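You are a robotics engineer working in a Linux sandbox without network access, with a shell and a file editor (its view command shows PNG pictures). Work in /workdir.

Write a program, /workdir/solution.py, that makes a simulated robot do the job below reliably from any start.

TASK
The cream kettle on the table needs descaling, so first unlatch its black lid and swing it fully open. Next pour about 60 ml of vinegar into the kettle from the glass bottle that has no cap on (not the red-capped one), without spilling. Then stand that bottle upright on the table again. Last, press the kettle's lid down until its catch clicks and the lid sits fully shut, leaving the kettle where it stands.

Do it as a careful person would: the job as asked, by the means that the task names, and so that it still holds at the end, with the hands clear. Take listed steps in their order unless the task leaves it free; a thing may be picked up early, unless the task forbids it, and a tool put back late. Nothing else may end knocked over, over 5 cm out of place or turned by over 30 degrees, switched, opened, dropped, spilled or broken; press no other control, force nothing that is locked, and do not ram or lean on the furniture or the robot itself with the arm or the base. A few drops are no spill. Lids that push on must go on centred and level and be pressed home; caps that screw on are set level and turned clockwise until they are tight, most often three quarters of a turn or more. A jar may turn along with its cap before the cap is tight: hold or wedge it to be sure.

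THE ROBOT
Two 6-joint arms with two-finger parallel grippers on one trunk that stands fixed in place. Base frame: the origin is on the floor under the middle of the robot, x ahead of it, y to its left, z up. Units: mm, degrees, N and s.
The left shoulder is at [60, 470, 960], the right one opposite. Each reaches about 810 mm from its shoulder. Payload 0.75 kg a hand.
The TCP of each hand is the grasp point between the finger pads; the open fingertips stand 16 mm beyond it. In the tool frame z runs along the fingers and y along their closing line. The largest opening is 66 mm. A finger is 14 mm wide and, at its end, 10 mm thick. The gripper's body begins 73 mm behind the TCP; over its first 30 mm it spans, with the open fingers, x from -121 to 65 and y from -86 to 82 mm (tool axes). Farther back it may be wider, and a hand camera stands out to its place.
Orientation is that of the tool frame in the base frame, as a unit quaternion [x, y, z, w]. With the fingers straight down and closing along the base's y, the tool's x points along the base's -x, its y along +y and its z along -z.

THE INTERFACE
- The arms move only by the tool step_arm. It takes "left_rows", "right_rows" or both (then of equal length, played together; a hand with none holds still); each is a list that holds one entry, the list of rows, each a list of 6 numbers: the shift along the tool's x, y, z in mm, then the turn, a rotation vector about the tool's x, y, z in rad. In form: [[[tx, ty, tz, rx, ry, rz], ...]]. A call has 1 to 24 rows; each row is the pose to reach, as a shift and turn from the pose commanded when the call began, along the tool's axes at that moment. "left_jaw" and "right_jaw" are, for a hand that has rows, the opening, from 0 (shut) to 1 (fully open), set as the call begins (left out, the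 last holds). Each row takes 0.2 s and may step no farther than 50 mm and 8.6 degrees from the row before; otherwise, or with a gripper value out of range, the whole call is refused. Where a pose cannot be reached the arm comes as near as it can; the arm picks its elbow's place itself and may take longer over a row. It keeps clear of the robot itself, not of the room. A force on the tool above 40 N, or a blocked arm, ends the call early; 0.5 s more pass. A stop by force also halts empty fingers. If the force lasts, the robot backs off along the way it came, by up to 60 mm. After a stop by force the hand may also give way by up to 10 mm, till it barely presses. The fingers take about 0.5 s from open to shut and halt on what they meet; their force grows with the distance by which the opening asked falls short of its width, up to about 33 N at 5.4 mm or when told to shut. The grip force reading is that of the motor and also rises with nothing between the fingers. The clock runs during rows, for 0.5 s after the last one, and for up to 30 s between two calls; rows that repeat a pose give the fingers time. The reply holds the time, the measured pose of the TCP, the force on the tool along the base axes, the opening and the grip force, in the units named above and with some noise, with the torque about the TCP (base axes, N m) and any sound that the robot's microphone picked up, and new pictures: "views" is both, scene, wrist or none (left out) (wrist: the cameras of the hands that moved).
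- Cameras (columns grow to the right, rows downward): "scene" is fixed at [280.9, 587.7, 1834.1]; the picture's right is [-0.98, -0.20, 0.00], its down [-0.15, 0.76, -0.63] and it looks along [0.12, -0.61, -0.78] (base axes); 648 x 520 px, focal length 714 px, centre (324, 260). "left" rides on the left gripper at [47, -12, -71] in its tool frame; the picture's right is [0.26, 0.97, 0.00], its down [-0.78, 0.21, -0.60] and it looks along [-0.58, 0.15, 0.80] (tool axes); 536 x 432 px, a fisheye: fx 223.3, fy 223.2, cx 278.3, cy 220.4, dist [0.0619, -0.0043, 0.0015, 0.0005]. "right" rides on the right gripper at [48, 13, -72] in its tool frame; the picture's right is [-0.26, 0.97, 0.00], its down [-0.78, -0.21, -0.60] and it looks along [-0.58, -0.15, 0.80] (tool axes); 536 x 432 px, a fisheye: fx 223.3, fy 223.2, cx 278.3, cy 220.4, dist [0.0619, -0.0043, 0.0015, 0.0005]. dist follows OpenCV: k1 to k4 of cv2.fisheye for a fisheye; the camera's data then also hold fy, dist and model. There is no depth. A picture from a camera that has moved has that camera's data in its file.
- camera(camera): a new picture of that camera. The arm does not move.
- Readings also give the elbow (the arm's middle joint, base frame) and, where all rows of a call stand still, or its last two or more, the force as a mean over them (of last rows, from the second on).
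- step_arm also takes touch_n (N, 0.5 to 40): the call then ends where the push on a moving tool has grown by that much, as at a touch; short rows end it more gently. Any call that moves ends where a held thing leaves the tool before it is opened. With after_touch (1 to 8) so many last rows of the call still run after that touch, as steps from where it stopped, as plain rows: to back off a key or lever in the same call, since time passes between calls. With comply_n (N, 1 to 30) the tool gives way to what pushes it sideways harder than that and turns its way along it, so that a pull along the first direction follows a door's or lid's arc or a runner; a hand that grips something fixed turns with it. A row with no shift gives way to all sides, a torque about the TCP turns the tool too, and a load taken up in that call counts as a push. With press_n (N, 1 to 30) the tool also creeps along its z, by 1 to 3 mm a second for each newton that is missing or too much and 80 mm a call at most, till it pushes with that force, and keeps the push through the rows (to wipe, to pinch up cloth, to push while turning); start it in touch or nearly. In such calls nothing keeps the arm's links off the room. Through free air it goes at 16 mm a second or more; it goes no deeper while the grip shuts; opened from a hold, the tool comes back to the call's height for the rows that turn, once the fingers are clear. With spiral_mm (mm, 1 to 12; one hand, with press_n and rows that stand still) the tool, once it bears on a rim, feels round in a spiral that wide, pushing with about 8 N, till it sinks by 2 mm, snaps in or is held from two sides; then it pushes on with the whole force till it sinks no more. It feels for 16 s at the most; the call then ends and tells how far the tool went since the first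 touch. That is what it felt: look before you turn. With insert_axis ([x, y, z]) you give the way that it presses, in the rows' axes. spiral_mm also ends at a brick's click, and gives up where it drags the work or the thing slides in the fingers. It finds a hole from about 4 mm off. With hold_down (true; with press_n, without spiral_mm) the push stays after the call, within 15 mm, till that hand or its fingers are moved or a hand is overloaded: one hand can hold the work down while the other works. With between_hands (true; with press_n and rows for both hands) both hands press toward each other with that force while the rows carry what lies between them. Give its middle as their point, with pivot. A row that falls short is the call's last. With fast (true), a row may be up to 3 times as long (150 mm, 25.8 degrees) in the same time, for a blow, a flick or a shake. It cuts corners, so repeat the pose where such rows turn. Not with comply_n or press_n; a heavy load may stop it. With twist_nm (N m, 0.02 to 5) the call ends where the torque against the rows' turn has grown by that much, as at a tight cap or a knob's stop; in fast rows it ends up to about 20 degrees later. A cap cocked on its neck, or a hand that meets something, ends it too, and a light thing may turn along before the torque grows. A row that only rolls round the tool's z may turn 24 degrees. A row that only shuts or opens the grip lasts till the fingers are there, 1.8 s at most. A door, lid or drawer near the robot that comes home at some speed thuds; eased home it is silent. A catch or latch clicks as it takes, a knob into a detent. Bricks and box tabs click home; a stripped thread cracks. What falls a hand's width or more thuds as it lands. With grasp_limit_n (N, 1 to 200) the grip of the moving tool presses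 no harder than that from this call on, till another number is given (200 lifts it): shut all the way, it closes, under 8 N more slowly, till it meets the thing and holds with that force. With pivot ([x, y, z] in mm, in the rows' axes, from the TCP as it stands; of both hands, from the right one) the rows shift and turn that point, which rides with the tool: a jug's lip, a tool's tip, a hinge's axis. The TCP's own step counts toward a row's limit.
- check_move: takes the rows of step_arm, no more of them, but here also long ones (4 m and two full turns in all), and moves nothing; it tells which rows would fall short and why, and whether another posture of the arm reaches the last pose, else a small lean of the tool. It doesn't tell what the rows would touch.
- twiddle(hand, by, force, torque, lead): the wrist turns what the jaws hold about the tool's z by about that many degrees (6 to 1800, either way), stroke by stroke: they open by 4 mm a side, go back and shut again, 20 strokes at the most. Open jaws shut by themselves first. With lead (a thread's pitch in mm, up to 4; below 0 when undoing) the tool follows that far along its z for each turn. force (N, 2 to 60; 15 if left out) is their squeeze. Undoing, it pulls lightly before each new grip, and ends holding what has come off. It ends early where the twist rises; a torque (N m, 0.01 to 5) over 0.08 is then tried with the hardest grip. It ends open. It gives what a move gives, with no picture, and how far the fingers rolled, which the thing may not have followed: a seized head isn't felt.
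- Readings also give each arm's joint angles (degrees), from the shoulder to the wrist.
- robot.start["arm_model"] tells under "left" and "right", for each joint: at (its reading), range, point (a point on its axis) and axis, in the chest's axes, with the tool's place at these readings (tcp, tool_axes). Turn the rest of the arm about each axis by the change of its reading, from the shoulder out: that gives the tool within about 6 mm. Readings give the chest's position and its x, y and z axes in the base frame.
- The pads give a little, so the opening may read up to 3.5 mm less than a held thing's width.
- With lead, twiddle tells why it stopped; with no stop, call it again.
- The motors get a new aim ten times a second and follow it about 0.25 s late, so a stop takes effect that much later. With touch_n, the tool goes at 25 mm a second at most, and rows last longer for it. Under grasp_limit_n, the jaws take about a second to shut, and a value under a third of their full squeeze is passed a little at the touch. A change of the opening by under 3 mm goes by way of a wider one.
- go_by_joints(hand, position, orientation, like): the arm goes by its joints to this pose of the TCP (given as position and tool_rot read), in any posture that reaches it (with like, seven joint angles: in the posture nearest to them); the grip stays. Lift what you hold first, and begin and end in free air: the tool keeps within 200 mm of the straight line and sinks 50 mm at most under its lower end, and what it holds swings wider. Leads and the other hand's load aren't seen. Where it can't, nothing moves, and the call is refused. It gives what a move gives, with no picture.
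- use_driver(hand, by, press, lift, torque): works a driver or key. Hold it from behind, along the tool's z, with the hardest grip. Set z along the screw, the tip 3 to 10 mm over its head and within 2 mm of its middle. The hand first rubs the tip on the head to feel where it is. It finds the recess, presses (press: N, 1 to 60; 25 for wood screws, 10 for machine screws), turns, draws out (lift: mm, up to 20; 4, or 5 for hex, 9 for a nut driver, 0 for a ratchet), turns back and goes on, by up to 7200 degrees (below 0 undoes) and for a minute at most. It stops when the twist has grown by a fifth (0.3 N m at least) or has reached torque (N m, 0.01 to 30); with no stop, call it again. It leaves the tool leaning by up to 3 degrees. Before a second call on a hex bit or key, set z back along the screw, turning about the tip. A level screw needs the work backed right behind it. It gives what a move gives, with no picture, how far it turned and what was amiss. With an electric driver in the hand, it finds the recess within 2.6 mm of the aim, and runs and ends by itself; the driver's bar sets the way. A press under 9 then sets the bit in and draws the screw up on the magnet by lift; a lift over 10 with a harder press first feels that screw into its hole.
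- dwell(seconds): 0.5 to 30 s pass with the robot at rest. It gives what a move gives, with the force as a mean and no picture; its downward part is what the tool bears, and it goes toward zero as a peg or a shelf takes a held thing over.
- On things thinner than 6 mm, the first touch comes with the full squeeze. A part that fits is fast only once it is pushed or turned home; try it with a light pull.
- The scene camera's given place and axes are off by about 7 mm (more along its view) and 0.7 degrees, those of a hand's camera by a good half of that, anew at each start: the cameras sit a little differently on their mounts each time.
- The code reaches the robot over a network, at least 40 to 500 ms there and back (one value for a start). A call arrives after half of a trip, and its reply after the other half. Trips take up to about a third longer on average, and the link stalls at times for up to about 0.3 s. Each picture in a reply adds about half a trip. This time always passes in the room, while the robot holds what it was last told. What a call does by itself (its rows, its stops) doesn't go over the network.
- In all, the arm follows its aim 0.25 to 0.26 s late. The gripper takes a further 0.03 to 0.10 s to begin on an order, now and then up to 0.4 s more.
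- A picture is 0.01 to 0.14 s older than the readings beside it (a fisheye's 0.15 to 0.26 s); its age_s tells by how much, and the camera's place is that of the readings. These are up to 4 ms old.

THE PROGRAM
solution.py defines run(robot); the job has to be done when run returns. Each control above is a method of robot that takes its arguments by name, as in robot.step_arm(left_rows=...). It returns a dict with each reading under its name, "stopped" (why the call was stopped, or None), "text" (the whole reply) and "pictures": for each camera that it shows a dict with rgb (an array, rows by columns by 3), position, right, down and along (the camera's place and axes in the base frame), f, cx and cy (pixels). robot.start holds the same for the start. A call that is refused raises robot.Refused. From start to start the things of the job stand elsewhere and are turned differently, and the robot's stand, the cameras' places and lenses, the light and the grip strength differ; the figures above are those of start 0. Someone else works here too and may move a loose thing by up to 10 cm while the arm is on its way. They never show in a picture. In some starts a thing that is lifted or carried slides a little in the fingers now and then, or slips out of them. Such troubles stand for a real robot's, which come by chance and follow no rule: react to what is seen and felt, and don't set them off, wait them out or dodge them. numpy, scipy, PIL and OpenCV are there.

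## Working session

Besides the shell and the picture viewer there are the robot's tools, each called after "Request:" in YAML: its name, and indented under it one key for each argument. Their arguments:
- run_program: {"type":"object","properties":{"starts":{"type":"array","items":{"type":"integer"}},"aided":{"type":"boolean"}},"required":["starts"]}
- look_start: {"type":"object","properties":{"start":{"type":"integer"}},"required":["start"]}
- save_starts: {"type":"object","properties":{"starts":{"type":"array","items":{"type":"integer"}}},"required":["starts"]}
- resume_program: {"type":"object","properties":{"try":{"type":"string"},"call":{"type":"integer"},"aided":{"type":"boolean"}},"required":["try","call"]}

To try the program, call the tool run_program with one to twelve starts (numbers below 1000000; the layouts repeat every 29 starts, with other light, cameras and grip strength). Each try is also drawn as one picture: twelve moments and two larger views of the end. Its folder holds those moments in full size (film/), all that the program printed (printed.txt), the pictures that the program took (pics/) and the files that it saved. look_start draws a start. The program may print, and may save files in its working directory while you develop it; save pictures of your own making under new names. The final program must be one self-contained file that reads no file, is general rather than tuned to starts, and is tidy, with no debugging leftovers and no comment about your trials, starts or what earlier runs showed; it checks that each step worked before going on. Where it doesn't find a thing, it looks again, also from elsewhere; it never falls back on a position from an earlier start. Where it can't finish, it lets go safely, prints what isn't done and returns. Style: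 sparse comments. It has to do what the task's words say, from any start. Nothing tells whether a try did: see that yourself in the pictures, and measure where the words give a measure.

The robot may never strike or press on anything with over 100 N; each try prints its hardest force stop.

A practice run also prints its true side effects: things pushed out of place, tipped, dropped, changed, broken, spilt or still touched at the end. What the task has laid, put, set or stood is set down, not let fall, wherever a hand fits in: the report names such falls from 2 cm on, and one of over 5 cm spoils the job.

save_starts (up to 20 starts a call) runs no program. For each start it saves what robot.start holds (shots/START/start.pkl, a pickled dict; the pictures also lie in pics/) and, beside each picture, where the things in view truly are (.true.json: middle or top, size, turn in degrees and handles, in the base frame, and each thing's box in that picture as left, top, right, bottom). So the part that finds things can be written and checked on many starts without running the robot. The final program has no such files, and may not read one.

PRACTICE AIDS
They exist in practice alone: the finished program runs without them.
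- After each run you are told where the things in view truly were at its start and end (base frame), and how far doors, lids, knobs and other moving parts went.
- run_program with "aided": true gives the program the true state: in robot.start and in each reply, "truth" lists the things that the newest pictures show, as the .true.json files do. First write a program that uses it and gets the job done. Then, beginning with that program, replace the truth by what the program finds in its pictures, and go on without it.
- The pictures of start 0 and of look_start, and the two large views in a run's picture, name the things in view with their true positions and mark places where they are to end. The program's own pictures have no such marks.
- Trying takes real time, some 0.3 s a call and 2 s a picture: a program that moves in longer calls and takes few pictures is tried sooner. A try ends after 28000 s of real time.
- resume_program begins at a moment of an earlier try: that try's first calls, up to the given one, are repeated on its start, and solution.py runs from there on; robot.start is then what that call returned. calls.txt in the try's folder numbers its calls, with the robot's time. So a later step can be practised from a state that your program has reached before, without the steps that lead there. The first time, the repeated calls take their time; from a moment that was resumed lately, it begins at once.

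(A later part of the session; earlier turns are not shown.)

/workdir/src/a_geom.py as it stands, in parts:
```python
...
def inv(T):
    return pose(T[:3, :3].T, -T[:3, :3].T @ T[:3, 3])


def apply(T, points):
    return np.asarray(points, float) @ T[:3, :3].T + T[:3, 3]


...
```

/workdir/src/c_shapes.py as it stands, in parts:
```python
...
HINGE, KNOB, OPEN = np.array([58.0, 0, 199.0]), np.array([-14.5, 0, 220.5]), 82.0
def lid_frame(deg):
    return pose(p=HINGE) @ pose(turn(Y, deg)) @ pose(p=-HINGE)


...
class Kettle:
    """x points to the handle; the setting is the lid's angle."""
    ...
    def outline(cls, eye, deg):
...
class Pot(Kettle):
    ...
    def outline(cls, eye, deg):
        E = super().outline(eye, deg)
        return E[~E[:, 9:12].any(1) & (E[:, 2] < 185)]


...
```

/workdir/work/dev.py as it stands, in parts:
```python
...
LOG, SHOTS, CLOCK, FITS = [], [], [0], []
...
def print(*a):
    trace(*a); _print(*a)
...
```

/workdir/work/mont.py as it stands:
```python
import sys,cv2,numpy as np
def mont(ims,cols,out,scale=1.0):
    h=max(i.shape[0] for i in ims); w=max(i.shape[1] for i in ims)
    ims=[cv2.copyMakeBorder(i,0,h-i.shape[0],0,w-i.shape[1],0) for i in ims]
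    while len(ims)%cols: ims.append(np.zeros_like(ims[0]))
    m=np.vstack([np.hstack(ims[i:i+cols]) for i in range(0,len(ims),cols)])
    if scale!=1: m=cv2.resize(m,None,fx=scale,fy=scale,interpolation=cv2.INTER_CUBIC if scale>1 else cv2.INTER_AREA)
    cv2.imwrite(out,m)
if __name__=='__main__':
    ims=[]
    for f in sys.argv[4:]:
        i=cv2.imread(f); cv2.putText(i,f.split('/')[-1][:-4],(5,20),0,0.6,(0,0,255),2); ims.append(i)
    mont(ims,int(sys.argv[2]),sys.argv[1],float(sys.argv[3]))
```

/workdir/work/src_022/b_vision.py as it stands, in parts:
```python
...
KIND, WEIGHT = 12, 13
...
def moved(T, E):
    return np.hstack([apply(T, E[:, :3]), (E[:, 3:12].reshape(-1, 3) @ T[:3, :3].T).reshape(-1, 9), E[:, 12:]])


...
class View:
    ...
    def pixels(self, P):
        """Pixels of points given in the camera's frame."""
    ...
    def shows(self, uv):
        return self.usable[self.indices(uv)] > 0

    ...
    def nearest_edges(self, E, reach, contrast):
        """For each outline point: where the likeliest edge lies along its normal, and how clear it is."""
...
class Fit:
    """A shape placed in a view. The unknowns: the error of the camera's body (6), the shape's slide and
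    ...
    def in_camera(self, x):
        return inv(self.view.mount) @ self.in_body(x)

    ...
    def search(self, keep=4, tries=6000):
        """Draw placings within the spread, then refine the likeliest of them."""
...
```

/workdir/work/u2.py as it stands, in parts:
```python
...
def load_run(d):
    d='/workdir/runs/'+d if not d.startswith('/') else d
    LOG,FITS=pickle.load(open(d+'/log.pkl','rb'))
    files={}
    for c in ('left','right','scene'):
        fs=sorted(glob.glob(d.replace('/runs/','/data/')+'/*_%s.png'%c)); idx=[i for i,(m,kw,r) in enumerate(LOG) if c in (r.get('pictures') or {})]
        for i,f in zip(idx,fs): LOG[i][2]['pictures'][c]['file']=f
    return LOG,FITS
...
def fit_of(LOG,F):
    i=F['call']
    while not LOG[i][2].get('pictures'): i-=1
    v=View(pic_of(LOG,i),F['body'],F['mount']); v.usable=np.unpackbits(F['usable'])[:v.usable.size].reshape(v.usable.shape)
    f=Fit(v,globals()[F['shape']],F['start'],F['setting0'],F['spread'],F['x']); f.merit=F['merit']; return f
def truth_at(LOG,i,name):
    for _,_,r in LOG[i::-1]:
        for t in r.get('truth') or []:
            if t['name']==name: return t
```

```bash
cd /workdir && cat src/g_plan.py src/e_arm.py
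```

```text
# ---- Planning ----

REACH, SWING = 598.0, 86.0
KNOB_OPENING, KNOB_GRIP = 48.0, 12.0
SCATTER = np.array([18, 18, 22, 35, 30, 35])


def leaned(side, T, reach=REACH):
    """The pose, turned about the fingertips as far as it takes to bring the wrist within reach."""
    tip, length = apply(T, [0, 0, 9]), HAND + 9
    way = SHOULDER[side] - tip
    allowed = (way @ way + length ** 2 - reach ** 2) / (2 * np.linalg.norm(way) * length)
    over = math.degrees(math.acos(np.clip(-T[:3, 2] @ norm(way), -1, 1)) - math.acos(np.clip(allowed, -1, 1)))
    return T if over <= 0 else pose(p=tip) @ pose(turn(np.cross(way, T[:3, 2]), over)) @ pose(p=-tip) @ T


def tracks(side, path):
    """The ways in which an arm can follow a path, each with a cost for coming near its limits."""
    for q in postures(side, path[0], 2):
        qs = follow(side, path, q, 2, 45)
        if qs is not None:
            spare, bend = min((qs - LOW).min(), (HIGH - qs).min()), np.abs(qs[:, 4]).min()
            yield qs, max(0, 12 - spare) * 1.5 + max(0, 20 - bend) + np.abs(np.diff(qs, axis=0)).max() / 10


def cheapest(options, judge, enough=12):
    """Options come with a least cost; judge yields (further cost, plan) pairs. Returns (cost, plan) or None."""
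    best, found = None, 0
    for cost, option in sorted(options, key=lambda o: o[0]):
        if best and (cost >= best[0] or found >= enough):
            break
        for more, plan in judge(option):
            found += 1
            if not best or cost + more < best[0]:
                best = cost + more, plan
    return best


def route(world, side, q0, q1, others):
    """Corners of a free way between two postures. A held bottle stays about upright."""
    ends = [(forward(side, q)[0], world.arm_room(side, q, others) - 3) for q in (q0, q1)]

    def free(corners, wanted):
        qs = timed(corners)
        for i in np.argsort(np.abs(np.arange(len(qs)) - len(qs) / 2) % 4, kind='stable'):
            T = forward(side, qs[i])[0]
            if world.holder == side and (T @ world.load)[2, 2] < min(0.8, (ends[0][0] @ world.load)[2, 2] - 0.03):
                return False
            if world.arm_room(side, qs[i], others) < min([wanted] + [room + 0.2 * gap(T, E)[0] for E, room in ends]):
                return False
        return True

    def raised(q, mm):
        near = postures(side, leaned(side, shift(0, 0, mm) @ forward(side, q)[0], 580))
        return [nearest(near, q)] if near else []

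    def explored(wanted):
        """Grow ways out from both ends till two of them meet, then cut their corners."""
        trees = [[q0]], [[q1]]
        for i in range(700):
            goal = np.clip(rng.normal(q0 + rng.uniform() * (q1 - q0), 2 * SCATTER), *limits)
            way = min(trees[i % 2], key=lambda way: np.abs((goal - way[-1]) / JOINT_STEP).max())
            q = way[-1] + (goal - way[-1]) / max(1, np.abs((goal - way[-1]) / JOINT_STEP).max() / 4)
            if abs(q[4]) > 10 and free([way[-1], q], wanted):
                trees[i % 2].append(way + [q])
                rest = min(trees[1 - i % 2], key=lambda way: np.abs((q - way[-1]) / JOINT_STEP).max())
                if free([q, rest[-1]], wanted):
                    left, corners = (way + [q] + rest[::-1])[::-1 if i % 2 else 1], [q0]
                    while len(left) > 1:
                        left = left[next((k for k in range(len(left) - 1, 1, -1) if free([left[0], left[k]], wanted)), 1):]
                        corners.append(left[0])
                    return corners

    rng, limits = np.random.default_rng(0), (LOW + [8, 8, 25, 8, 8, 8], HIGH - 8)
    ways = [[q0, q1]] + [[q0] + raised(q0, a) + raised(q1, b) + [q1] for a in (0, 50, 100, 170) for b in (0, 50, 100, 170)]
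    for _ in range(250):
        scatter = rng.uniform(0.3, 1.3) * SCATTER
        vias = [q0 + u * (q1 - q0) + rng.normal(size=6) * scatter - [0, 8, 0, 0, 0, 0]
                for u in np.sort(rng.uniform(size=rng.integers(1, 3)))]
        ways.append([q0] + [np.clip(q, *limits) for q in vias] + [q1])
    ways = sorted((way for way in ways if all(abs(q[4]) > 10 for q in way[1:-1])), key=lambda way: len(timed(way)))
    for wanted in (45, 27, 15):
        corners = next((way for way in ways if free(way, wanted)), None) or wanted < 45 and explored(wanted)
        if corners:
            return corners
    raise Astray('no free way for the %s arm' % side)


def knob_grasp(azimuth, dip, roll):
    return pose(tool_axes(azimuth, dip, roll), KNOB) @ shift(-3, 0, -9)


def at_knob(side, K, grasp, lid, back=0.0, reach=REACH):
    return leaned(side, leaned(side, K @ lid_frame(lid) @ grasp, reach) @ shift(0, 0, -back), reach)


def plan_lid(world, start, avoid, choices=None):
    """Which arm takes the knob, and how: (cost, (side, (azimuth, dip, roll), postures from 80 mm short of it on))."""
    K, end = world.kettle.place, SWING if start < 40 else 0.0
    stages = [(start, 80), (start, 35)] + [(a, 0) for a in np.linspace(start, end, 8)] + [(end, 35), (end, 70)]
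    fingers = finger_balls(26)
    options = []
    for side, how in choices or [(side, (azimuth, dip, roll)) for side in SHOULDER for azimuth in range(0, 360, 10)
                                 for dip in (15, 20, 25, 30, 40, 50, 60, 70, 80, 90) for roll in (0, 180)]:
        G = knob_grasp(*how)
        lean = max(gap(K @ lid_frame(a) @ G, at_knob(side, K, G, a, 0, REACH - 12))[1] for a in (0, SWING / 2, SWING))
        if lean < 28:
            options.append((lean + max(0, 40 - how[1]) * 0.2 + 6 * (how[1] < 50 and how[2] == 0), (side, how)))

    def judge(option):
        side, G = option[0], knob_grasp(*option[1])
        path = [at_knob(side, K, G, lid, back, REACH - 12) for lid, back in stages]
        tried = sum(np.linalg.norm(path[0][:3, 3] - place) < 30 for place in avoid)
        for qs, cost in tracks(side, path):
            room = over_lid = 200
            for (lid, _), T, q in zip(stages, path, qs):
                room = min(room, world.arm_room(side, q, lid=lid, fingers=False),
                           world.room(carried(T, OPEN_FINGERS), lid, 'lid'))
                over_lid = min(over_lid, to_plate(apply(inv(K @ lid_frame(lid)) @ T, fingers[:, :3])).min())
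                if room < 7 or over_lid < -3:
                    break
            else:
                cost += max(0, 20 - room) + 2 * max(0, 3 - over_lid) + np.ptp(qs[:, 3]) / 8 + max(0, 50 - qs[:, 2].min()) / 3
                yield cost + 20 * tried, (*option, qs)

    return cheapest(options, judge, 60)


def at_bottle(B, azimuth, back=0.0):
    return B @ pose(tool_axes(azimuth - bearing(B[:3, 0]), 12), [0, 0, GRIP_HEIGHT]) @ shift(-3, 0, 6 - back)


def plan_pick(world, side):
    """(cost, (azimuth, posture 100 mm short of the bottle))."""
    B = world.bottle.place
    ahead = bearing(B[:3, 3] - SHOULDER[side])

    def judge(azimuth):
        path = [shift(0, 0, up) @ at_bottle(B, azimuth, back) for up, back in ((0, 100), (0, 65), (0, 30), (0, 0), (40, 0), (80, 0))]
        if all(leaned(side, T, REACH - 15) is T for T in path):
            for qs, cost in tracks(side, path):
                arms = [np.vstack([links, carried(T, PALM), carried(T, OPEN_FINGERS)]) for T, links in (limbs(side, q) for q in qs)]
                room = min(world.room(S, ignore='bottle') for S in arms)
                if room > 8:
                    yield cost + max(0, 30 - room) + abs(qs[3, 3]) / 20, (azimuth, qs[0])

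    return cheapest([(abs(off) / 10, ahead + off) for off in range(-80, 81, 10)], judge, 40)


def pouring(K, load, how, tilt):
    """The tool's pose for a tilt of the bottle. It lies on that side of the kettle, at that height, spun so far."""
    side, spin, height = how
    own = load @ pose(turn(UP, bearing(inv(load)[:3, 2]) - spin))
    away = max(0.0, 1 - tilt / 70)
    middle = heading(side) * (20 + 183 - GRIP_HEIGHT + 35 * away) + UP * (height + 20 * away)
    return K @ pose(turn(UP, side) @ turn(Y, -tilt), middle) @ shift(0, 0, -GRIP_HEIGHT) @ inv(own)


def plan_pour(world, side, like, avoid):
    """(cost, (how, postures from upright to tipped)). Low pours cost least, from a bent arm and a level hand
    that does not hide the bottle from the other hand."""
    K, load, tilts = world.kettle.place, world.load, (0, 15, 30, 45, 60, 75, 92)
    hand = np.vstack([PALM, OPEN_FINGERS, carried(load, GLASS_BALLS), balls([[0, 0, -130], [0, 0, -165], [0, 0, -200]], 42)])
    options = [(0.3 * (height - 240) + 0.5 * abs(abs(spin) - 90) + 8 * (spin * SHOULDER[side][1] < 0), (at, spin, height))
               for at in range(0, 360, 10) for spin in (-120, -105, -90, -75, 75, 90, 105, 120)
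               for height in range(240, 361, 10)]

    def judge(how):
        last = pouring(K, load, how, tilts[-1])
        if leaned(side, last, REACH - 15) is not last or world.room(carried(last, hand)) < 16:
            return
        path = [pouring(K, load, how, tilt) for tilt in tilts]
        if all(leaned(side, T, REACH - 15) is T for T in path):
            for qs, cost in tracks(side, path):
                room = min(min(world.arm_room(side, q) for q in qs), min(world.room(carried(T, hand)) for T in path))
                if room >= 16 and np.abs(qs[:, 4]).min() > 16:
                    strain = max(0, 62 - qs[:, 2].min()) + np.abs(qs[0] - like).sum() / 150
                    tried = sum(np.abs(qs[0] - q).max() < 25 for q in avoid)
                    yield cost + 0.8 * max(0, 24 - room) + strain + 20 * tried, (how, qs)

    return cheapest(options, judge, 80)


def plan_view(world, side, sights, frame, others, distance, elevation, azimuths, avoid, like=np.zeros(6)):
    """A posture from which a hand has a free line to the sights, and has them and the frame in its picture.
    The azimuths, from the sights to the camera, come with their costs; avoid lists hand places that saw badly."""
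    frame, lens = np.vstack([sights, frame]), world.lenses[side]
    target = (frame.min(0) + frame.max(0)) / 2
    between_fingers = turn(X, -7 * np.sign(lens.mount[1, 3]))

    def judge(option):
        azimuth, rise, aside, roll = option
        R = tool_axes(azimuth + 180, rise, roll)
        eye = target - distance * R[:, 2]
        T = pose(R @ between_fingers @ turn(Y, aside), eye) @ shift(*-lens.mount[:3, 3])
        cut = 1 - lens.shows(lens.pixels(apply(inv(T @ lens.mount), frame))).mean()
        for q in postures(side, T, 6) if cut < 0.3 and leaned(side, T) is T else []:
            room = world.arm_room(side, q, others)
            if room > 35:
                rays = np.linspace(sights, eye, 16)[2:-2].transpose(1, 0, 2)
                hidden = np.mean([min(world.room(balls(ray)), between(balls(ray), others) - 10) < 0 for ray in rays])
                strain = np.abs(q - like)[3::2].sum() / 60 + 0.5 * max(0, 15 - abs(q[4]))
                tried = sum(np.linalg.norm(T[:3, 3] - place) < 80 for place in avoid)
                yield 40 * (hidden + cut) + 0.3 * max(0, 55 - room) + strain + 20 * tried, q

    return cheapest([(cost + 0.3 * abs(off) + abs(aside - 11) / 10, (azimuth, elevation + off, aside, roll))
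                     for cost, azimuth in azimuths for off in (-14, -7, 0, 7, 14) for aside in (1, 9, 17, 25)
                     for roll in (0, 90, 180, -90)], judge, 60)


def plan_lid_watch(world, side, watcher, qs, avoid):
    """A posture from which the other hand sees the kettle from the side while its lid swings."""
    K = world.kettle.place
    lids = np.vstack([apply(K @ lid_frame(lid), [[-35, 0, 199], [10, 0, 209]]) for lid in (0, 40, OPEN)])
    frame = apply(K, np.vstack([circle(100, -10, 8)[0], circle(80, 190, 6)[0], [[140, 0, 170], [50, 0, 320]]]))
    return plan_view(world, watcher, np.vstack([lids, apply(K, [[0, 0, 60]])]), frame,
                     np.vstack([bare_arm(side, q) for q in qs[::2]]), 340, 24,
                     [(14 * (heading(azimuth) @ K[:3, 0] + 0.3) ** 2, azimuth) for azimuth in range(0, 360, 15)], avoid)


def bottle_frame(B):
    """Points round a bottle, with room for its being elsewhere than read."""
    return apply(B, np.vstack([circle(55, -40, 6)[0], circle(55, 105, 6)[0], circle(35, 195, 6)[0]]))


def plan_overlook(world, side, azimuth, q, others, avoid):
    """A posture from which the hand that is to take the bottle looks down on it."""
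    B = world.bottle.place
    return plan_view(world, side, apply(B, [[0, 0, 185]]), bottle_frame(B), others, 250, 46,
                     [(abs(off) / 15, azimuth + 180 + off) for off in range(-60, 61, 15)], avoid, q)


def plan_watch(world, side, watcher, how, qs, avoid):
    """A posture from which the other hand sees the bottle and the kettle together all through a pour."""
    K = world.kettle.place
    upright, tipped = (pouring(K, world.load, how, tilt) @ world.load for tilt in (0, 77))
    sights = np.vstack([apply(tipped, np.outer([20, 110, 140, 165, 183], UP)), apply(K, [[0, 0, 215]])])
    frame = np.vstack([bottle_frame(upright)[6::2], bottle_frame(tipped)[6:],
                       apply(K, circle(60, 190, 6)[0]), apply(K @ lid_frame(OPEN), [KNOB, [-40, 0, 197]])])
    return plan_view(world, watcher, sights, frame, np.vstack([bare_arm(side, q) for q in qs[::2]]), 310, 28,
                     [(8 * abs(heading(azimuth) @ tipped[:3, 2]), azimuth) for azimuth in range(0, 360, 15)], avoid)


def plan_gauge(world, side, watcher, avoid):
    """(cost, (posture that holds the bottle up, posture from which the other hand looks at the vinegar))."""
    sign = 1 if side == 'right' else -1

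    def judge(option):
        place, azimuth = option
        B = pose(turn(UP, azimuth - bearing(inv(world.load)[:3, 2])), place)
        T = B @ inv(world.load)
        for q in postures(side, T, 6) if leaned(side, T) is T else []:
            if world.arm_room(side, q) > 35 and abs(q[4]) > 12 and abs(q[3]) < 100:
                view = plan_view(world, watcher, apply(B, circle(12, 62, 4)[0]), bottle_frame(B), bare_arm(side, q),
                                 220, 42, [(abs(off - 15) / 6, azimuth + sign * off) for off in range(0, 61, 15)], avoid)
                if view:
                    yield view[0], (q, view[1])

    return cheapest([(abs(x - 400) / 40 + abs(y - 150) / 30 + abs(z - 160) / 40, (np.array([x, -sign * y, TABLE + z]), sign * azimuth))
                     for x in (260, 330, 400, 470) for y in (90, 150, 210, 270) for z in (110, 160, 210, 260)
                     for azimuth in (35, 55, 75)], judge, 6)


# ---- Driving an arm ----

class Trouble(Exception):
    pass


class Overload(Trouble):
    pass


class Astray(Trouble):
    pass


class Unseen(Trouble):
    pass


class Arm:
    """Moves so that the readings, not the commands, follow a path: it allows for sag and joint friction."""

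    def __init__(self, robot, side):
        self.robot, self.side, self.heard = robot, side, ''
        self.read(robot.start)
        self.aim, self.home = self.at.copy(), self.q.copy()
        self.trim, self.drag = np.zeros(6), np.zeros(6)
        pic = robot.start['pictures'][side]
        self.given = inv(self.at) @ View(pic).body
        self.lens = hand_view(pic, self.at, fit_mount(side, pic, self.opening), self.opening)

    def read(self, reply):
        side = self.side
        self.at = pose(Rotation.from_quat(reply[side + '_tool_rot']).as_matrix(), reply[side + '_position'])
        q = np.delete(reply[side + '_joint angles'], 2) * SIGNS[side]
        self.q = nearest(postures(side, self.at, -3) + [q + 0.5], q)
        self.opening = reply[side + '_opening']
        self.heard += reply['text']
        trace(setattr(self, 'force', np.array(reply[side + '_wrist_force'])), quiet=True)

    def send(self, aims, opening=None, **options):
        rows = []
        for T in aims:
            rows += line(rows[-1] if rows else self.aim, T, 48, 8.3)[:-1] + [T]
        if opening is not None:
            options[self.side + '_jaw'] = min(opening / 66, 1.0)
        for i in range(0, len(rows), 24):
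            steps = [inv(self.aim) @ T for T in rows[i:i + 24]]
            options[self.side + '_rows'] = [[[float(v) for v in (*D[:3, 3], *rotvec(D[:3, :3]))] for D in steps]]
            try:
                reply = self.robot.step_arm(**options)
            except self.robot.Refused as refusal:
                raise Trouble(refusal)
            self.read(reply)
            self.aim, why = rows[i:i + 24][-1], reply['stopped']
            if why or 'out of reach' in reply['text']:
                trace('STOPPED', why, self.q.round(), [l for l in reply['text'].split('\n') if 'reach' in l])
                self.aim = self.at.copy()
                kind = Astray if not why else Overload if 'force' in why else Trouble
                raise kind(why or 'the %s arm fell short' % self.side)

    def aims_along(self, qs, pace):
        """The more the arm is stretched, the more its friction reads as force, and the shorter its steps."""
        aims, last = [], self.q
        before = nearest(postures(self.side, self.aim, -3) + [self.q + 3], self.q)
        for q in qs:
            self.drag, last = np.clip(self.drag + (q - last) / 0.3, -1, 1), q
            out = np.linalg.norm((forward(self.side, q)[2] - SHOULDER[self.side])[:2])
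            friction, sag = np.array([0.05, 0.0021 * out, 0.35, 0.1, 0.25, 0.1]), 0.004 * (out - 150)
            ahead = np.clip(q + self.trim + friction * self.drag - [0, sag, 0, 0, 0, 0], LOW + 0.5, HIGH - 0.5)
            count = 1 + int(np.abs(ahead - before)[1:3].max() / (pace * np.interp(q[2], [52, 80], [1.7, 7])))
            aims += [forward(self.side, step)[0] for step in np.linspace(before, ahead, count + 1)[1:]]
            before = ahead
        return aims + aims[-1:]

    def run(self, qs, learn=0.5, **options):
        """Follow a path of joint angles; after a stop by force, go on more slowly."""
        for pace in (1.0, 0.5, 0.25):
            try:
                self.send(self.aims_along(qs, pace), **options)
                break
            except Overload:
                if pace < 0.3:
                    raise
                qs = qs[np.abs(qs - self.q).max(1).argmin():]
                qs = np.vstack([timed([self.q, qs[0]], 0.4), qs])
        self.trim = np.clip(self.trim + learn * np.clip(qs[-1] - self.q, -1.5, 1.5), -4, 4)
        trace('run', self.side, len(qs), 'at', self.at[:3, 3].round(1), 'err', (self.at - forward(self.side, qs[-1])[0])[:3, 3].round(1), 'q', self.q.round(), 'trim', self.trim.round(1), 'F', self.force, 'open', self.opening)

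    def glide(self, path, **options):
        qs = [self.q]
        for T in path:
            exact = follow(self.side, [T], qs[-1], jump=30)
            qs.append(compromise(self.side, T, qs[-1]) if exact is None else exact[0])
            trace('COMPROMISE', np.round(gap(forward(self.side, qs[-1])[0], T), 1), qs[-1].round(), quiet=exact is not None)
            if np.any(np.array(gap(forward(self.side, qs[-1])[0], T)) > [8, 30]):
                raise Astray('the %s arm cannot follow its path' % self.side)
        self.run(np.array(qs[1:]), **options)

    def move(self, T, mm=22.0, within=None):
        self.glide(line(self.at, T, mm, 5))
        for _ in range(4 if within else 0):
            if gap(self.at, T)[0] > within:
                self.glide([T])

    def relax(self):
        """Aim at the middle of the friction's dead band, so that the hand does not spring when it lets go."""
        self.drag = np.zeros(6)
        with contextlib.suppress(Astray, Overload):
            self.run(self.q[None], learn=0)

    def grip(self, opening, force=200):
        for _ in range(2):
            with contextlib.suppress(Astray):
                return self.send([self.aim] * (5 if opening else 8), opening, grasp_limit_n=force)

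    def look(self):
        reply = self.robot.camera(camera=self.side)
        pic, self.heard = reply['pictures'][self.side], self.heard + reply['text']
        return hand_view(pic, View(pic).body @ inv(self.given), self.lens.mount, self.opening)
```

```bash
cd /workdir && nproc && cat > work/t_l2.py <<'EOF'
from u2 import *
from multiprocessing import Pool
cv2.setNumThreads(1)
def scores(fit):
    view, out = fit.view, []
    for deg in (0.0, OPEN):
        E = Fit(view, Kettle, fit.start, deg, fit.spread, [*fit.x[:9], 0]).outline()
        x, y, z = apply(inv(lid_frame(deg)), E[:, :3]).T
        own = x < 35 if deg else (z > 203) | (x < -36) & (np.abs(y) < 30)
        E = moved(fit.in_camera(fit.x), E[own & E[:, 9:12].any(1)])
        weight = E[:, WEIGHT] * view.shows(view.pixels(E[:, :3]))
        out.append((weight @ view.nearest_edges(E, 4, Kettle.contrast)[2] / (weight.sum() + 2) if len(E) else 0, weight.sum(), E[:,WEIGHT].sum()))
    return np.array(out)
def one(d):
    try: LOG,FITS=load_run(d)
    except Exception as e: return []
    out=[]; last={}
    for F in FITS:
        if F['shape']=='Kettle' and F['tag'] in('locate','sight','wide'): last[F['call']]=F
    for c,F in last.items():
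        t=truth_at(LOG,c,'kettle lid')
        if not t or F['merit']<0.25: continue
        try: f=fit_of(LOG,F)
        except Exception: continue
        g=Fit(f.view,Kettle,f.start,OPEN-f.setting0 if f.setting0 in (0,OPEN) else OPEN*(f.setting0<40),f.spread,f.x).search(3,2500)
        out.append((os.path.basename(d),c+1,F['tag'],F['fisheye'],t['now'],f.setting0,f.merit,g.merit,scores(f),scores(g)))
    return out
if __name__=='__main__':
    ds=sorted(glob.glob('/workdir/runs/02[4-9]_*')+glob.glob('/workdir/runs/03*_*'))
    with Pool() as p: R=sum(p.map(one,ds),[])
    pickle.dump(R,open('l2.pkl','wb')); print(len(R))
EOF
cd work && export OMP_NUM_THREADS=1 OPENBLAS_NUM_THREADS=1 && time python t_l2.py
```

```text
2
546
real	9m20.366s
user	14m15.633s
sys	0m10.478s
```

```bash
cd /workdir/work && cat > t_l3.py <<'EOF'
import pickle,numpy as np
np.set_printoptions(suppress=True,linewidth=200,precision=2)
R=pickle.load(open('l2.pkl','rb'))
for d,c,tag,fish,now,s0,m,m2,a,b in R:
    k=int(now>40); right=(s0>40)==k
    vis=a[:,1]/np.maximum(a[:,2],1e-6)
    if not right or m-m2<0.04 or vis.min()<0.6 or a[k,0]-a[1-k,0]<0.15:
        print(d,c,tag,'truth',now,'fit',round(s0),'m %.2f other %.2f'%(m,m2),'clear',a[:,0],'w',a[:,1],'vis',vis,'| other fit',b[:,0])
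EOF
python t_l3.py | cut -c1-220
```

```text
024_start16 7 sight truth -0.0 fit 0 m 0.54 other 0.39 clear [0.57 0.12] w [15. 17.] vis [1.   0.45] | other fit [0.63 0.37]
024_start16 48 locate truth 81.8 fit 82 m 0.47 other 0.45 clear [0.02 0.87] w [14. 20.] vis [1.   0.83] | other fit [0.04 0.6 ]
024_start16 185 locate truth 81.8 fit 82 m 0.47 other 0.43 clear [0.02 0.86] w [14. 19.] vis [1.   0.79] | other fit [0.03 0.67]
024_start16 191 sight truth 81.8 fit 82 m 0.47 other 0.44 clear [0.38 0.74] w [28.  16.5] vis [1.   0.52] | other fit [0.44 0.61]
024_start20 75 wide truth 82.0 fit 82 m 0.31 other 0.31 clear [0.17 0.56] w [ 7. 40.] vis [1. 1.] | other fit [0.17 0.57]
024_start20 130 sight truth 81.8 fit 82 m 0.63 other 0.60 clear [0.12 0.83] w [12.5 24.5] vis [1. 1.] | other fit [0.23 0.78]
024_start23 53 sight truth -0.0 fit 0 m 0.50 other 0.35 clear [0.32 0.04] w [ 8. 16.] vis [1.   0.57] | other fit [0.33 0.01]
024_start23 138 locate truth 82.0 fit 0 m 0.38 other 0.51 clear [0.23 0.83] w [14. 63.] vis [1. 1.] | other fit [0.2  0.84]
024_start23 272 locate truth 81.8 fit 0 m 0.39 other 0.52 clear [0.24 0.83] w [14. 68.] vis [1. 1.] | other fit [0.24 0.84]
024_start23 278 sight truth 81.8 fit 82 m 0.41 other 0.40 clear [0.13 0.54] w [13. 10.] vis [1.   0.26] | other fit [0.23 0.59]
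024_start24 7 sight truth -0.0 fit 0 m 0.36 other 0.21 clear [0.19 0.09] w [ 7. 24.] vis [1.   0.89] | other fit [0.4  0.16]
024_start24 45 locate truth 81.8 fit 0 m 0.62 other 0.55 clear [0.2  0.45] w [ 7.  43.5] vis [1. 1.] | other fit [0.27 0.54]
024_start24 96 locate truth 81.8 fit 0 m 0.63 other 0.56 clear [0.2  0.46] w [ 7.  43.5] vis [1. 1.] | other fit [0.27 0.54]
024_start24 113 locate truth 81.8 fit 0 m 0.63 other 0.55 clear [0.24 0.47] w [ 7.  43.5] vis [1. 1.] | other fit [0.27 0.53]
024_start24 121 locate truth 81.8 fit 0 m 0.63 other 0.55 clear [0.2  0.48] w [ 7.  43.5] vis [1. 1.] | other fit [0.27 0.54]
024_start24 129 locate truth 81.8 fit 0 m 0.63 other 0.56 clear [0.2  0.47] w [ 7.  43.5] vis [1. 1.] | other fit [0.27 0.54]
024_start24 137 locate truth 81.8 fit 0 m 0.63 other 0.55 clear [0.2  0.49] w [ 7.  43.5] vis [1. 1.] | other fit [0.27 0.54]
024_start24 145 locate truth 81.8 fit 0 m 0.63 other 0.56 clear [0.24 0.48] w [ 7.  43.5] vis [1. 1.] | other fit [0.27 0.54]
024_start24 153 locate truth 81.8 fit 0 m 0.63 other 0.55 clear [0.24 0.49] w [ 7.  43.5] vis [1. 1.] | other fit [0.27 0.53]
024_start25 41 locate truth 81.8 fit 82 m 0.60 other 0.57 clear [0.22 0.75] w [ 9.5 38. ] vis [1. 1.] | other fit [0.2  0.74]
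024_start25 86 locate truth 81.8 fit 82 m 0.60 other 0.58 clear [0.22 0.75] w [ 9.5 38. ] vis [1. 1.] | other fit [0.2  0.74]
024_start25 180 locate truth 81.8 fit 82 m 0.60 other 0.57 clear [0.22 0.76] w [ 9.5 38. ] vis [1. 1.] | other fit [0.2  0.75]
024_start25 184 sight truth 81.8 fit 82 m 0.56 other 0.55 clear [0.07 0.61] w [17. 37.] vis [1. 1.] | other fit [0.16 0.61]
024_start25 185 sight truth 81.8 fit 82 m 0.38 other 0.29 clear [0.05 0.67] w [ 5. 30.] vis [0.45 0.91] | other fit [0.05 0.37]
024_start26 8 sight truth -0.0 fit 0 m 0.40 other 0.23 clear [0.21 0.1 ] w [ 7. 23.] vis [1.   0.79] | other fit [0.27 0.07]
024_start26 46 locate truth 81.9 fit 82 m 0.64 other 0.63 clear [0.   0.75] w [ 7.  43.5] vis [1. 1.] | other fit [0.   0.74]
024_start26 77 locate truth 81.9 fit 82 m 0.65 other 0.64 clear [0.   0.76] w [ 7.  43.5] vis [1. 1.] | other fit [0.   0.74]
024_start26 85 locate truth 81.9 fit 82 m 0.65 other 0.64 clear [0.   0.76] w [ 7.  43.5] vis [1. 1.] | other fit [0.   0.74]
024_start26 93 locate truth 81.9 fit 82 m 0.65 other 0.64 clear [0.   0.76] w [ 7.  43.5] vis [1. 1.] | other fit [0.   0.74]
024_start26 101 locate truth 81.9 fit 82 m 0.65 other 0.64 clear [0.   0.76] w [ 7.  43.5] vis [1. 1.] | other fit [0.   0.74]
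024_start26 109 locate truth 81.9 fit 82 m 0.65 other 0.64 clear [0.   0.76] w [ 7.  43.5] vis [1. 1.] | other fit [0.   0.74]
024_start26 116 locate truth 81.9 fit 82 m 0.64 other 0.64 clear [0.   0.76] w [ 7.  43.5] vis [1. 1.] | other fit [0.   0.74]
024_start26 123 locate truth 81.9 fit 82 m 0.64 other 0.63 clear [0.   0.76] w [ 7.  43.5] vis [1. 1.] | other fit [0.   0.74]
025_start10 52 locate truth 81.8 fit 82 m 0.62 other 0.61 clear [0.11 0.71] w [14. 30.] vis [1. 1.] | other fit [0.07 0.73]
025_start10 82 locate truth 81.8 fit 82 m 0.64 other 0.62 clear [0.08 0.76] w [14. 30.] vis [1. 1.] | other fit [0.07 0.77]
025_start10 87 locate truth 81.8 fit 82 m 0.65 other 0.63 clear [0.08 0.77] w [14. 30.] vis [1. 1.] | other fit [0.07 0.77]
025_start15 243 sight truth 81.8 fit 82 m 0.39 other 0.29 clear [0.04 0.76] w [ 6. 30.] vis [0.44 0.94] | other fit [0.08 0.55]
025_start23 7 sight truth -0.0 fit 0 m 0.55 other 0.40 clear [0.4  0.01] w [14. 12.] vis [1.   0.44] | other fit [0.46 0.03]
025_start23 53 sight truth -0.0 fit 0 m 0.48 other 0.41 clear [0.59 0.32] w [11.5  8. ] vis [1.  0.2] | other fit [0.59 0.37]
025_start23 99 locate truth 81.8 fit 0 m 0.36 other 0.47 clear [0.24 0.8 ] w [14. 60.] vis [1. 1.] | other fit [0.19 0.81]
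025_start23 188 locate truth 81.8 fit 0 m 0.37 other 0.49 clear [0.19 0.8 ] w [14. 61.] vis [1. 1.] | other fit [0.19 0.82]
025_start23 264 locate truth 81.8 fit 0 m 0.37 other 0.49 clear [0.23 0.81] w [14. 61.] vis [1. 1.] | other fit [0.2  0.82]
025_start23 340 locate truth 81.8 fit 0 m 0.37 other 0.49 clear [0.23 0.8 ] w [14. 61.] vis [1. 1.] | other fit [0.2  0.82]
025_start23 440 locate truth 81.8 fit 0 m 0.37 other 0.48 clear [0.19 0.81] w [14. 60.] vis [1. 1.] | other fit [0.19 0.82]
025_start23 445 sight truth 81.8 fit 82 m 0.41 other 0.42 clear [0.19 0.58] w [11.5 12. ] vis [1.   0.27] | other fit [0.22 0.58]
025_start24 44 locate truth 81.9 fit 0 m 0.58 other 0.56 clear [0.25 0.47] w [ 7. 42.] vis [1. 1.] | other fit [0.24 0.56]
025_start24 161 locate truth 81.8 fit 0 m 0.59 other 0.56 clear [0.25 0.48] w [ 7. 42.] vis [1. 1.] | other fit [0.24 0.56]
025_start24 166 wide truth 81.8 fit 82 m 0.25 other 0.13 clear [0.03 0.63] w [ 5. 29.] vis [0.29 0.94] | other fit [0.04 0.19]
025_start25 151 sight truth 81.8 fit 82 m 0.59 other 0.57 clear [0.09 0.68] w [19. 31.] vis [1. 1.] | other fit [0.12 0.68]
025_start25 152 sight truth 81.8 fit 82 m 0.39 other 0.32 clear [0.03 0.63] w [ 4. 31.] vis [0.36 0.91] | other fit [0.03 0.39]
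025_start26 7 sight truth -0.0 fit 0 m 0.39 other 0.23 clear [0.22 0.1 ] w [ 7. 22.] vis [1.   0.79] | other fit [0.3  0.09]
025_start26 45 locate truth 81.8 fit 82 m 0.64 other 0.64 clear [0.   0.79] w [ 7.  43.5] vis [1. 1.] | other fit [0.   0.74]
025_start26 153 locate truth 81.8 fit 0 m 0.64 other 0.62 clear [0.02 0.73] w [ 7.  43.5] vis [1. 1.] | other fit [0.   0.77]
025_start26 158 wide truth 81.8 fit 82 m 0.26 other 0.17 clear [0.   0.67] w [ 0. 29.] vis [0.   0.94] | other fit [0.  0.5]
025_start27 129 wide truth 81.8 fit 82 m 0.30 other 0.25 clear [0.   0.58] w [ 0.  23.5] vis [0.   0.76] | other fit [0.   0.34]
028_start39 225 locate truth 81.8 fit 82 m 0.66 other 0.62 clear [0.09 0.72] w [14. 29.] vis [1. 1.] | other fit [0.07 0.7 ]
028_start39 231 sight truth 81.8 fit 82 m 0.60 other 0.56 clear [0.4  0.66] w [19.5 31. ] vis [1. 1.] | other fit [0.39 0.67]
028_start44 88 sight truth 82.0 fit 82 m 0.43 other 0.37 clear [0.03 0.82] w [14. 14.] vis [1.   0.58] | other fit [0.04 0.78]
028_start44 123 sight truth 81.8 fit 82 m 0.42 other 0.40 clear [0.02 0.83] w [14. 15.] vis [1.   0.62] | other fit [0.03 0.79]
028_start44 184 wide truth 81.8 fit 82 m 0.32 other 0.25 clear [0.26 0.74] w [12.  32.5] vis [0.46 0.97] | other fit [0.51 0.64]
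028_start52 4 locate truth -0.0 fit 0 m 0.61 other 0.51 clear [0.47 0.18] w [14.  3.] vis [1.   0.09] | other fit [0.54 0.15]
028_start52 56 locate truth 81.7 fit 82 m 0.54 other 0.51 clear [0.19 0.57] w [14.  3.] vis [1.   0.09] | other fit [0.22 0.49]
028_start52 85 sight truth 81.7 fit 82 m 0.39 other 0.31 clear [0.03 0.79] w [14. 12.] vis [1.   0.48] | other fit [0.04 0.29]
028_start52 120 sight truth 81.8 fit 82 m 0.44 other 0.40 clear [0.01 0.72] w [14. 24.] vis [1.   0.89] | other fit [0.01 0.76]
028_start52 173 locate truth 81.8 fit 82 m 0.53 other 0.51 clear [0.15 0.57] w [14.  3.] vis [1.   0.09] | other fit [0.16 0.57]
028_start56 51 locate truth 82.0 fit 82 m 0.54 other 0.45 clear [0.01 0.82] w [ 7. 12.] vis [0.5 0.5] | other fit [0.01 0.82]
028_start56 139 locate truth 81.8 fit 82 m 0.53 other 0.44 clear [0.   0.83] w [ 7. 12.] vis [0.5 0.5] | other fit [0.   0.82]
028_start56 151 locate truth 81.8 fit 82 m 0.52 other 0.42 clear [0.01 0.83] w [ 7. 12.] vis [0.5 0.5] | other fit [0.09 0.82]
028_start56 163 locate truth 81.8 fit 82 m 0.53 other 0.43 clear [0.   0.82] w [ 7. 12.] vis [0.5 0.5] | other fit [0.   0.82]
028_start56 168 sight truth 81.8 fit 82 m 0.59 other 0.56 clear [0.02 0.67] w [17. 35.] vis [1. 1.] | other fit [0.08 0.73]
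028_start56 175 locate truth 81.8 fit 82 m 0.52 other 0.44 clear [0.   0.83] w [ 7. 12.] vis [0.5 0.5] | other fit [0.08 0.82]
028_start56 181 wide truth 81.9 fit 82 m 0.25 other 0.13 clear [0.25 0.77] w [10.  28.5] vis [0.36 0.88] | other fit [0.   0.43]
029_start30 92 locate truth 81.9 fit 82 m 0.57 other 0.54 clear [0.02 0.78] w [14. 31.] vis [1. 1.] | other fit [0.02 0.78]
029_start30 94 sight truth 81.9 fit 82 m 0.59 other 0.48 clear [0.   0.87] w [ 0. 24.] vis [0. 1.] | other fit [0.   0.85]
029_start30 126 sight truth 81.9 fit 82 m 0.59 other 0.49 clear [0.   0.87] w [ 0. 24.] vis [0. 1.] | other fit [0.   0.84]
029_start30 156 sight truth 81.8 fit 82 m 0.61 other 0.50 clear [0.   0.87] w [ 0. 24.] vis [0. 1.] | other fit [0.   0.84]
029_start30 207 locate truth 81.8 fit 82 m 0.58 other 0.54 clear [0.02 0.79] w [14. 31.] vis [1. 1.] | other fit [0.02 0.8 ]
029_start31 57 locate truth 82.0 fit 82 m 0.56 other 0.53 clear [0.31 0.71] w [ 8.5 38. ] vis [1. 1.] | other fit [0.35 0.63]
029_start31 191 locate truth 81.9 fit 82 m 0.56 other 0.53 clear [0.31 0.72] w [ 8.5 38. ] vis [1. 1.] | other fit [0.35 0.65]
029_start31 304 locate truth 81.9 fit 82 m 0.56 other 0.53 clear [0.32 0.72] w [ 8.5 38. ] vis [1. 1.] | other fit [0.35 0.64]
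029_start33 203 sight truth 81.8 fit 82 m 0.58 other 0.56 clear [0.32 0.8 ] w [35. 31.] vis [1. 1.] | other fit [0.36 0.83]
029_start34 4 locate truth -0.0 fit 0 m 0.63 other 0.58 clear [0.51 0.09] w [10. 10.] vis [0.71 0.36] | other fit [0.53 0.02]
029_start34 66 locate truth 81.9 fit 82 m 0.61 other 0.56 clear [0.   0.73] w [13.  7.] vis [0.93 0.28] | other fit [0.   0.72]
029_start34 139 locate truth 81.9 fit 82 m 0.61 other 0.55 clear [0.03 0.75] w [13.  8.] vis [0.93 0.31] | other fit [0.   0.72]
029_start34 196 locate truth 81.9 fit 82 m 0.60 other 0.55 clear [0.03 0.68] w [12.5  7. ] vis [0.89 0.28] | other fit [0.   0.65]
029_start34 204 locate truth 81.9 fit 82 m 0.60 other 0.55 clear [0.03 0.7 ] w [12.5  8. ] vis [0.89 0.31] | other fit [0.03 0.66]
029_start34 212 locate truth 81.9 fit 82 m 0.60 other 0.56 clear [0.03 0.68] w [12.5  7. ] vis [0.89 0.27] | other fit [0.   0.69]
029_start34 220 locate truth 81.9 fit 82 m 0.61 other 0.55 clear [0.   0.68] w [13.  7.] vis [0.93 0.28] | other fit [0.   0.67]
029_start34 228 locate truth 81.9 fit 82 m 0.60 other 0.55 clear [0.  0.7] w [14.  7.] vis [1.   0.28] | other fit [0.   0.68]
029_start34 236 locate truth 81.9 fit 82 m 0.59 other 0.55 clear [0.   0.69] w [12.5  7. ] vis [0.89 0.27] | other fit [0.  0.7]
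029_start34 244 locate truth 81.9 fit 82 m 0.61 other 0.55 clear [0.   0.67] w [12.5  7. ] vis [0.89 0.28] | other fit [0.   0.68]
029_start34 252 locate truth 81.9 fit 82 m 0.61 other 0.55 clear [0.04 0.67] w [14.  7.] vis [1.   0.28] | other fit [0.04 0.68]
029_start34 260 locate truth 81.9 fit 82 m 0.60 other 0.56 clear [0.  0.7] w [12.  8.] vis [0.86 0.31] | other fit [0.   0.66]
030_start116 169 sight truth 81.8 fit 82 m 0.26 other 0.14 clear [0.22 0.73] w [22. 31.] vis [0.58 1.  ] | other fit [0.49 0.12]
030_start119 80 wide truth 81.9 fit 82 m 0.40 other 0.38 clear [0.23 0.68] w [ 8. 20.] vis [1.   0.36] | other fit [0.08 0.66]
030_start119 110 wide truth 81.8 fit 82 m 0.40 other 0.38 clear [0.25 0.69] w [ 8. 22.] vis [1.   0.41] | other fit [0.04 0.66]
030_start119 138 wide truth 81.8 fit 82 m 0.41 other 0.38 clear [0.23 0.73] w [ 8. 22.] vis [1.   0.41] | other fit [0.08 0.74]
030_start121 78 sight truth 81.9 fit 82 m 0.56 other 0.47 clear [0.01 0.86] w [ 6. 24.] vis [0.43 0.96] | other fit [0.02 0.82]
030_start121 113 sight truth 81.9 fit 82 m 0.55 other 0.46 clear [0.02 0.85] w [ 4.5 24. ] vis [0.32 0.96] | other fit [0.02 0.82]
030_start121 144 sight truth 81.8 fit 82 m 0.55 other 0.46 clear [0.01 0.86] w [ 6. 24.] vis [0.43 0.96] | other fit [0.02 0.83]
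030_start121 201 sight truth 81.8 fit 82 m 0.51 other 0.49 clear [0.01 0.73] w [14.5 24. ] vis [1.   0.77] | other fit [0.18 0.6 ]
030_start121 205 sight truth 81.8 fit 82 m 0.50 other 0.50 clear [0.02 0.73] w [13.5 24. ] vis [1.   0.77] | other fit [0.16 0.58]
030_start122 250 sight truth 81.8 fit 82 m 0.46 other 0.43 clear [0.21 0.72] w [27. 32.] vis [1. 1.] | other fit [0.28 0.7 ]
030_start122 254 wide truth 81.8 fit 82 m 0.44 other 0.42 clear [0.22 0.71] w [27. 32.] vis [1. 1.] | other fit [0.24 0.68]
030_start123 45 locate truth 81.8 fit 0 m 0.39 other 0.46 clear [0.   0.83] w [14. 29.] vis [1. 1.] | other fit [0.   0.85]
030_start123 109 sight truth 81.8 fit 82 m 0.67 other 0.55 clear [0.09 0.87] w [ 8. 25.] vis [0.57 1.  ] | other fit [0.08 0.84]
030_start123 190 locate truth 81.8 fit 0 m 0.41 other 0.48 clear [0.05 0.84] w [14. 28.] vis [1. 1.] | other fit [0.   0.85]
030_start123 193 sight truth 81.8 fit 82 m 0.47 other 0.45 clear [0.   0.79] w [14.5 15. ] vis [1.   0.41] | other fit [0.12 0.61]
030_start123 197 sight truth 81.8 fit 82 m 0.46 other 0.43 clear [0.   0.79] w [15. 15.] vis [1.  0.4] | other fit [0.12 0.6 ]
030_start124 56 locate truth 82.0 fit 82 m 0.57 other 0.55 clear [0.02 0.9 ] w [14. 31.] vis [1. 1.] | other fit [0.01 0.8 ]
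030_start124 124 locate truth 82.0 fit 82 m 0.57 other 0.55 clear [0.02 0.89] w [14. 31.] vis [1. 1.] | other fit [0.01 0.8 ]
030_start124 230 locate truth 81.9 fit 82 m 0.57 other 0.55 clear [0.02 0.89] w [14. 31.] vis [1. 1.] | other fit [0.01 0.8 ]
030_start124 277 locate truth 81.9 fit 82 m 0.57 other 0.55 clear [0.01 0.89] w [14. 31.] vis [1. 1.] | other fit [0.01 0.81]
030_start124 322 locate truth 81.9 fit 82 m 0.58 other 0.55 clear [0.02 0.89] w [14. 31.] vis [1. 1.] | other fit [0.01 0.81]
030_start124 431 locate truth 81.8 fit 82 m 0.58 other 0.55 clear [0.02 0.89] w [14. 31.] vis [1. 1.] | other fit [0.01 0.81]
030_start127 225 sight truth 81.8 fit 82 m 0.46 other 0.48 clear [0.  0.8] w [13.5 22.5] vis [1.   0.62] | other fit [0.   0.78]
030_start127 228 sight truth 81.8 fit 82 m 0.47 other 0.48 clear [0.   0.81] w [13.5 22.5] vis [1.   0.62] | other fit [0.   0.78]
031_start129 229 sight truth 81.8 fit 82 m 0.46 other 0.43 clear [0.1  0.75] w [32. 32.] vis [1. 1.] | other fit [0.29 0.43]
031_start129 233 wide truth 81.8 fit 82 m 0.45 other 0.41 clear [0.08 0.7 ] w [32. 32.] vis [1. 1.] | other fit [0.38 0.49]
031_start132 5 sight truth -0.0 fit 0 m 0.49 other 0.36 clear [0.54 0.17] w [15. 18.] vis [1.   0.47] | other fit [0.62 0.29]
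031_start132 8 sight truth -0.0 fit 0 m 0.53 other 0.39 clear [0.59 0.3 ] w [15. 18.] vis [1.   0.47] | other fit [0.62 0.29]
031_start132 243 wide truth 81.8 fit 82 m 0.45 other 0.39 clear [0.03 0.73] w [15. 21.] vis [1.   0.57] | other fit [0.13 0.51]
031_start134 8 sight truth -0.0 fit 0 m 0.42 other 0.26 clear [0.21 0.15] w [ 8. 24.] vis [1.   0.96] | other fit [0.19 0.17]
031_start134 47 locate truth 81.9 fit 0 m 0.58 other 0.52 clear [0.36 0.39] w [ 8. 38.] vis [1. 1.] | other fit [0.36 0.52]
031_start134 154 locate truth 81.9 fit 0 m 0.58 other 0.51 clear [0.36 0.38] w [ 8. 38.] vis [1. 1.] | other fit [0.37 0.49]
031_start134 159 sight truth 81.9 fit 82 m 0.55 other 0.55 clear [0.08 0.84] w [19. 27.] vis [1.   0.87] | other fit [0.07 0.83]
031_start138 77 wide truth 82.0 fit 82 m 0.34 other 0.30 clear [0.   0.84] w [ 2.5 24. ] vis [0.18 1.  ] | other fit [0.24 0.56]
031_start138 107 wide truth 81.8 fit 82 m 0.33 other 0.30 clear [0.   0.84] w [ 0. 24.] vis [0. 1.] | other fit [0.  0.6]
031_start151 48 locate truth 82.0 fit 0 m 0.41 other 0.50 clear [0.   0.85] w [14. 25.] vis [1. 1.] | other fit [0.   0.88]
031_start151 163 locate truth 81.8 fit 0 m 0.41 other 0.51 clear [0.   0.85] w [14. 25.] vis [1. 1.] | other fit [0.   0.88]
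031_start153 4 locate truth -0.0 fit 0 m 0.36 other 0.33 clear [0.35 0.  ] w [3. 0.] vis [0.21 0.  ] | other fit [0.35 0.  ]
031_start153 60 locate truth 82.0 fit 0 m 0.25 other 0.22 clear [0.54 0.05] w [14. 23.] vis [1. 1.] | other fit [0.55 0.06]
031_start153 62 locate truth 82.0 fit 0 m 0.34 other 0.33 clear [0.16 0.  ] w [2. 0.] vis [0.14 0.  ] | other fit [0.17 0.  ]
031_start153 66 wide truth 82.0 fit 0 m 0.36 other 0.48 clear [0.11 0.3 ] w [18. 31.] vis [1. 1.] | other fit [0.23 0.82]
031_start153 69 locate truth 82.0 fit 0 m 0.26 other 0.22 clear [0.58 0.04] w [14. 24.] vis [1. 1.] | other fit [0.54 0.07]
031_start153 71 locate truth 82.0 fit 0 m 0.35 other 0.33 clear [0.17 0.  ] w [2. 0.] vis [0.14 0.  ] | other fit [0.16 0.  ]
031_start153 75 wide truth 82.0 fit 0 m 0.37 other 0.49 clear [0.1  0.35] w [18. 31.] vis [1. 1.] | other fit [0.17 0.82]
031_start153 78 locate truth 82.0 fit 0 m 0.28 other 0.23 clear [0.6  0.05] w [14. 23.] vis [1. 1.] | other fit [0.59 0.05]
031_start153 80 locate truth 82.0 fit 0 m 0.35 other 0.33 clear [0.18 0.  ] w [2. 0.] vis [0.14 0.  ] | other fit [0.17 0.  ]
031_start153 84 wide truth 82.0 fit 0 m 0.36 other 0.49 clear [0.13 0.34] w [18. 31.] vis [1. 1.] | other fit [0.15 0.8 ]
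031_start153 89 locate truth 82.0 fit 0 m 0.34 other 0.32 clear [0.17 0.  ] w [2. 0.] vis [0.14 0.  ] | other fit [0.16 0.  ]
031_start153 93 wide truth 82.0 fit 0 m 0.36 other 0.48 clear [0.19 0.36] w [19. 31.] vis [1. 1.] | other fit [0.15 0.82]
031_start153 96 locate truth 82.0 fit 0 m 0.26 other 0.21 clear [0.6  0.05] w [14. 23.] vis [1. 1.] | other fit [0.54 0.04]
031_start153 98 locate truth 82.0 fit 0 m 0.34 other 0.32 clear [0.42 0.  ] w [3. 0.] vis [0.21 0.  ] | other fit [0.43 0.  ]
031_start153 102 wide truth 82.0 fit 0 m 0.37 other 0.49 clear [0.16 0.36] w [18. 31.] vis [1. 1.] | other fit [0.21 0.82]
031_start153 107 locate truth 82.0 fit 0 m 0.34 other 0.32 clear [0.17 0.  ] w [2. 0.] vis [0.14 0.  ] | other fit [0.17 0.  ]
031_start153 111 wide truth 82.0 fit 0 m 0.37 other 0.48 clear [0.09 0.3 ] w [18. 31.] vis [1. 1.] | other fit [0.23 0.82]
031_start153 114 locate truth 82.0 fit 0 m 0.28 other 0.23 clear [0.61 0.07] w [14. 24.] vis [1. 1.] | other fit [0.6  0.05]
031_start153 116 locate truth 82.0 fit 0 m 0.34 other 0.33 clear [0.18 0.  ] w [2. 0.] vis [0.14 0.  ] | other fit [0.17 0.  ]
031_start153 120 wide truth 82.0 fit 0 m 0.37 other 0.49 clear [0.11 0.38] w [18. 31.] vis [1. 1.] | other fit [0.21 0.82]
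031_start153 123 locate truth 82.0 fit 0 m 0.26 other 0.22 clear [0.6  0.06] w [14. 23.] vis [1. 1.] | other fit [0.57 0.06]
031_start153 125 locate truth 82.0 fit 0 m 0.35 other 0.33 clear [0.17 0.  ] w [2. 0.] vis [0.14 0.  ] | other fit [0.16 0.  ]
031_start153 129 wide truth 82.0 fit 0 m 0.36 other 0.48 clear [0.17 0.35] w [18. 31.] vis [1. 1.] | other fit [0.21 0.83]
031_start153 132 locate truth 82.0 fit 0 m 0.26 other 0.20 clear [0.55 0.06] w [14. 23.] vis [1. 1.] | other fit [0.57 0.05]
031_start153 134 locate truth 82.0 fit 0 m 0.34 other 0.32 clear [0.43 0.  ] w [3. 0.] vis [0.21 0.  ] | other fit [0.42 0.  ]
031_start153 138 wide truth 82.0 fit 0 m 0.30 other 0.45 clear [0.53 0.06] w [18.5 20. ] vis [1.   0.65] | other fit [0.21 0.84]
031_start153 195 locate truth 82.0 fit 0 m 0.26 other 0.21 clear [0.53 0.05] w [14. 23.] vis [1. 1.] | other fit [0.55 0.05]
031_start153 197 locate truth 82.0 fit 0 m 0.37 other 0.35 clear [0.15 0.  ] w [1. 0.] vis [0.07 0.  ] | other fit [0.15 0.  ]
031_start153 201 wide truth 82.0 fit 0 m 0.32 other 0.47 clear [0.09 0.14] w [18. 21.] vis [1.   0.68] | other fit [0.23 0.84]
031_start153 246 locate truth 82.0 fit 0 m 0.36 other 0.35 clear [0.22 0.  ] w [1. 0.] vis [0.07 0.  ] | other fit [0.22 0.  ]
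031_start153 250 wide truth 82.0 fit 0 m 0.32 other 0.47 clear [0.28 0.18] w [18. 20.] vis [1.   0.65] | other fit [0.2  0.84]
031_start153 297 locate truth 82.0 fit 0 m 0.34 other 0.34 clear [0.14 0.  ] w [1. 0.] vis [0.07 0.  ] | other fit [0.14 0.  ]
031_start153 301 wide truth 82.0 fit 0 m 0.45 other 0.57 clear [0.01 0.5 ] w [15. 38.] vis [1. 1.] | other fit [0.   0.77]
031_start153 306 locate truth 82.0 fit 0 m 0.34 other 0.34 clear [0.18 0.  ] w [1. 0.] vis [0.07 0.  ] | other fit [0.18 0.  ]
031_start153 310 wide truth 82.0 fit 0 m 0.46 other 0.58 clear [0.01 0.49] w [15. 38.] vis [1. 1.] | other fit [0.01 0.77]
```

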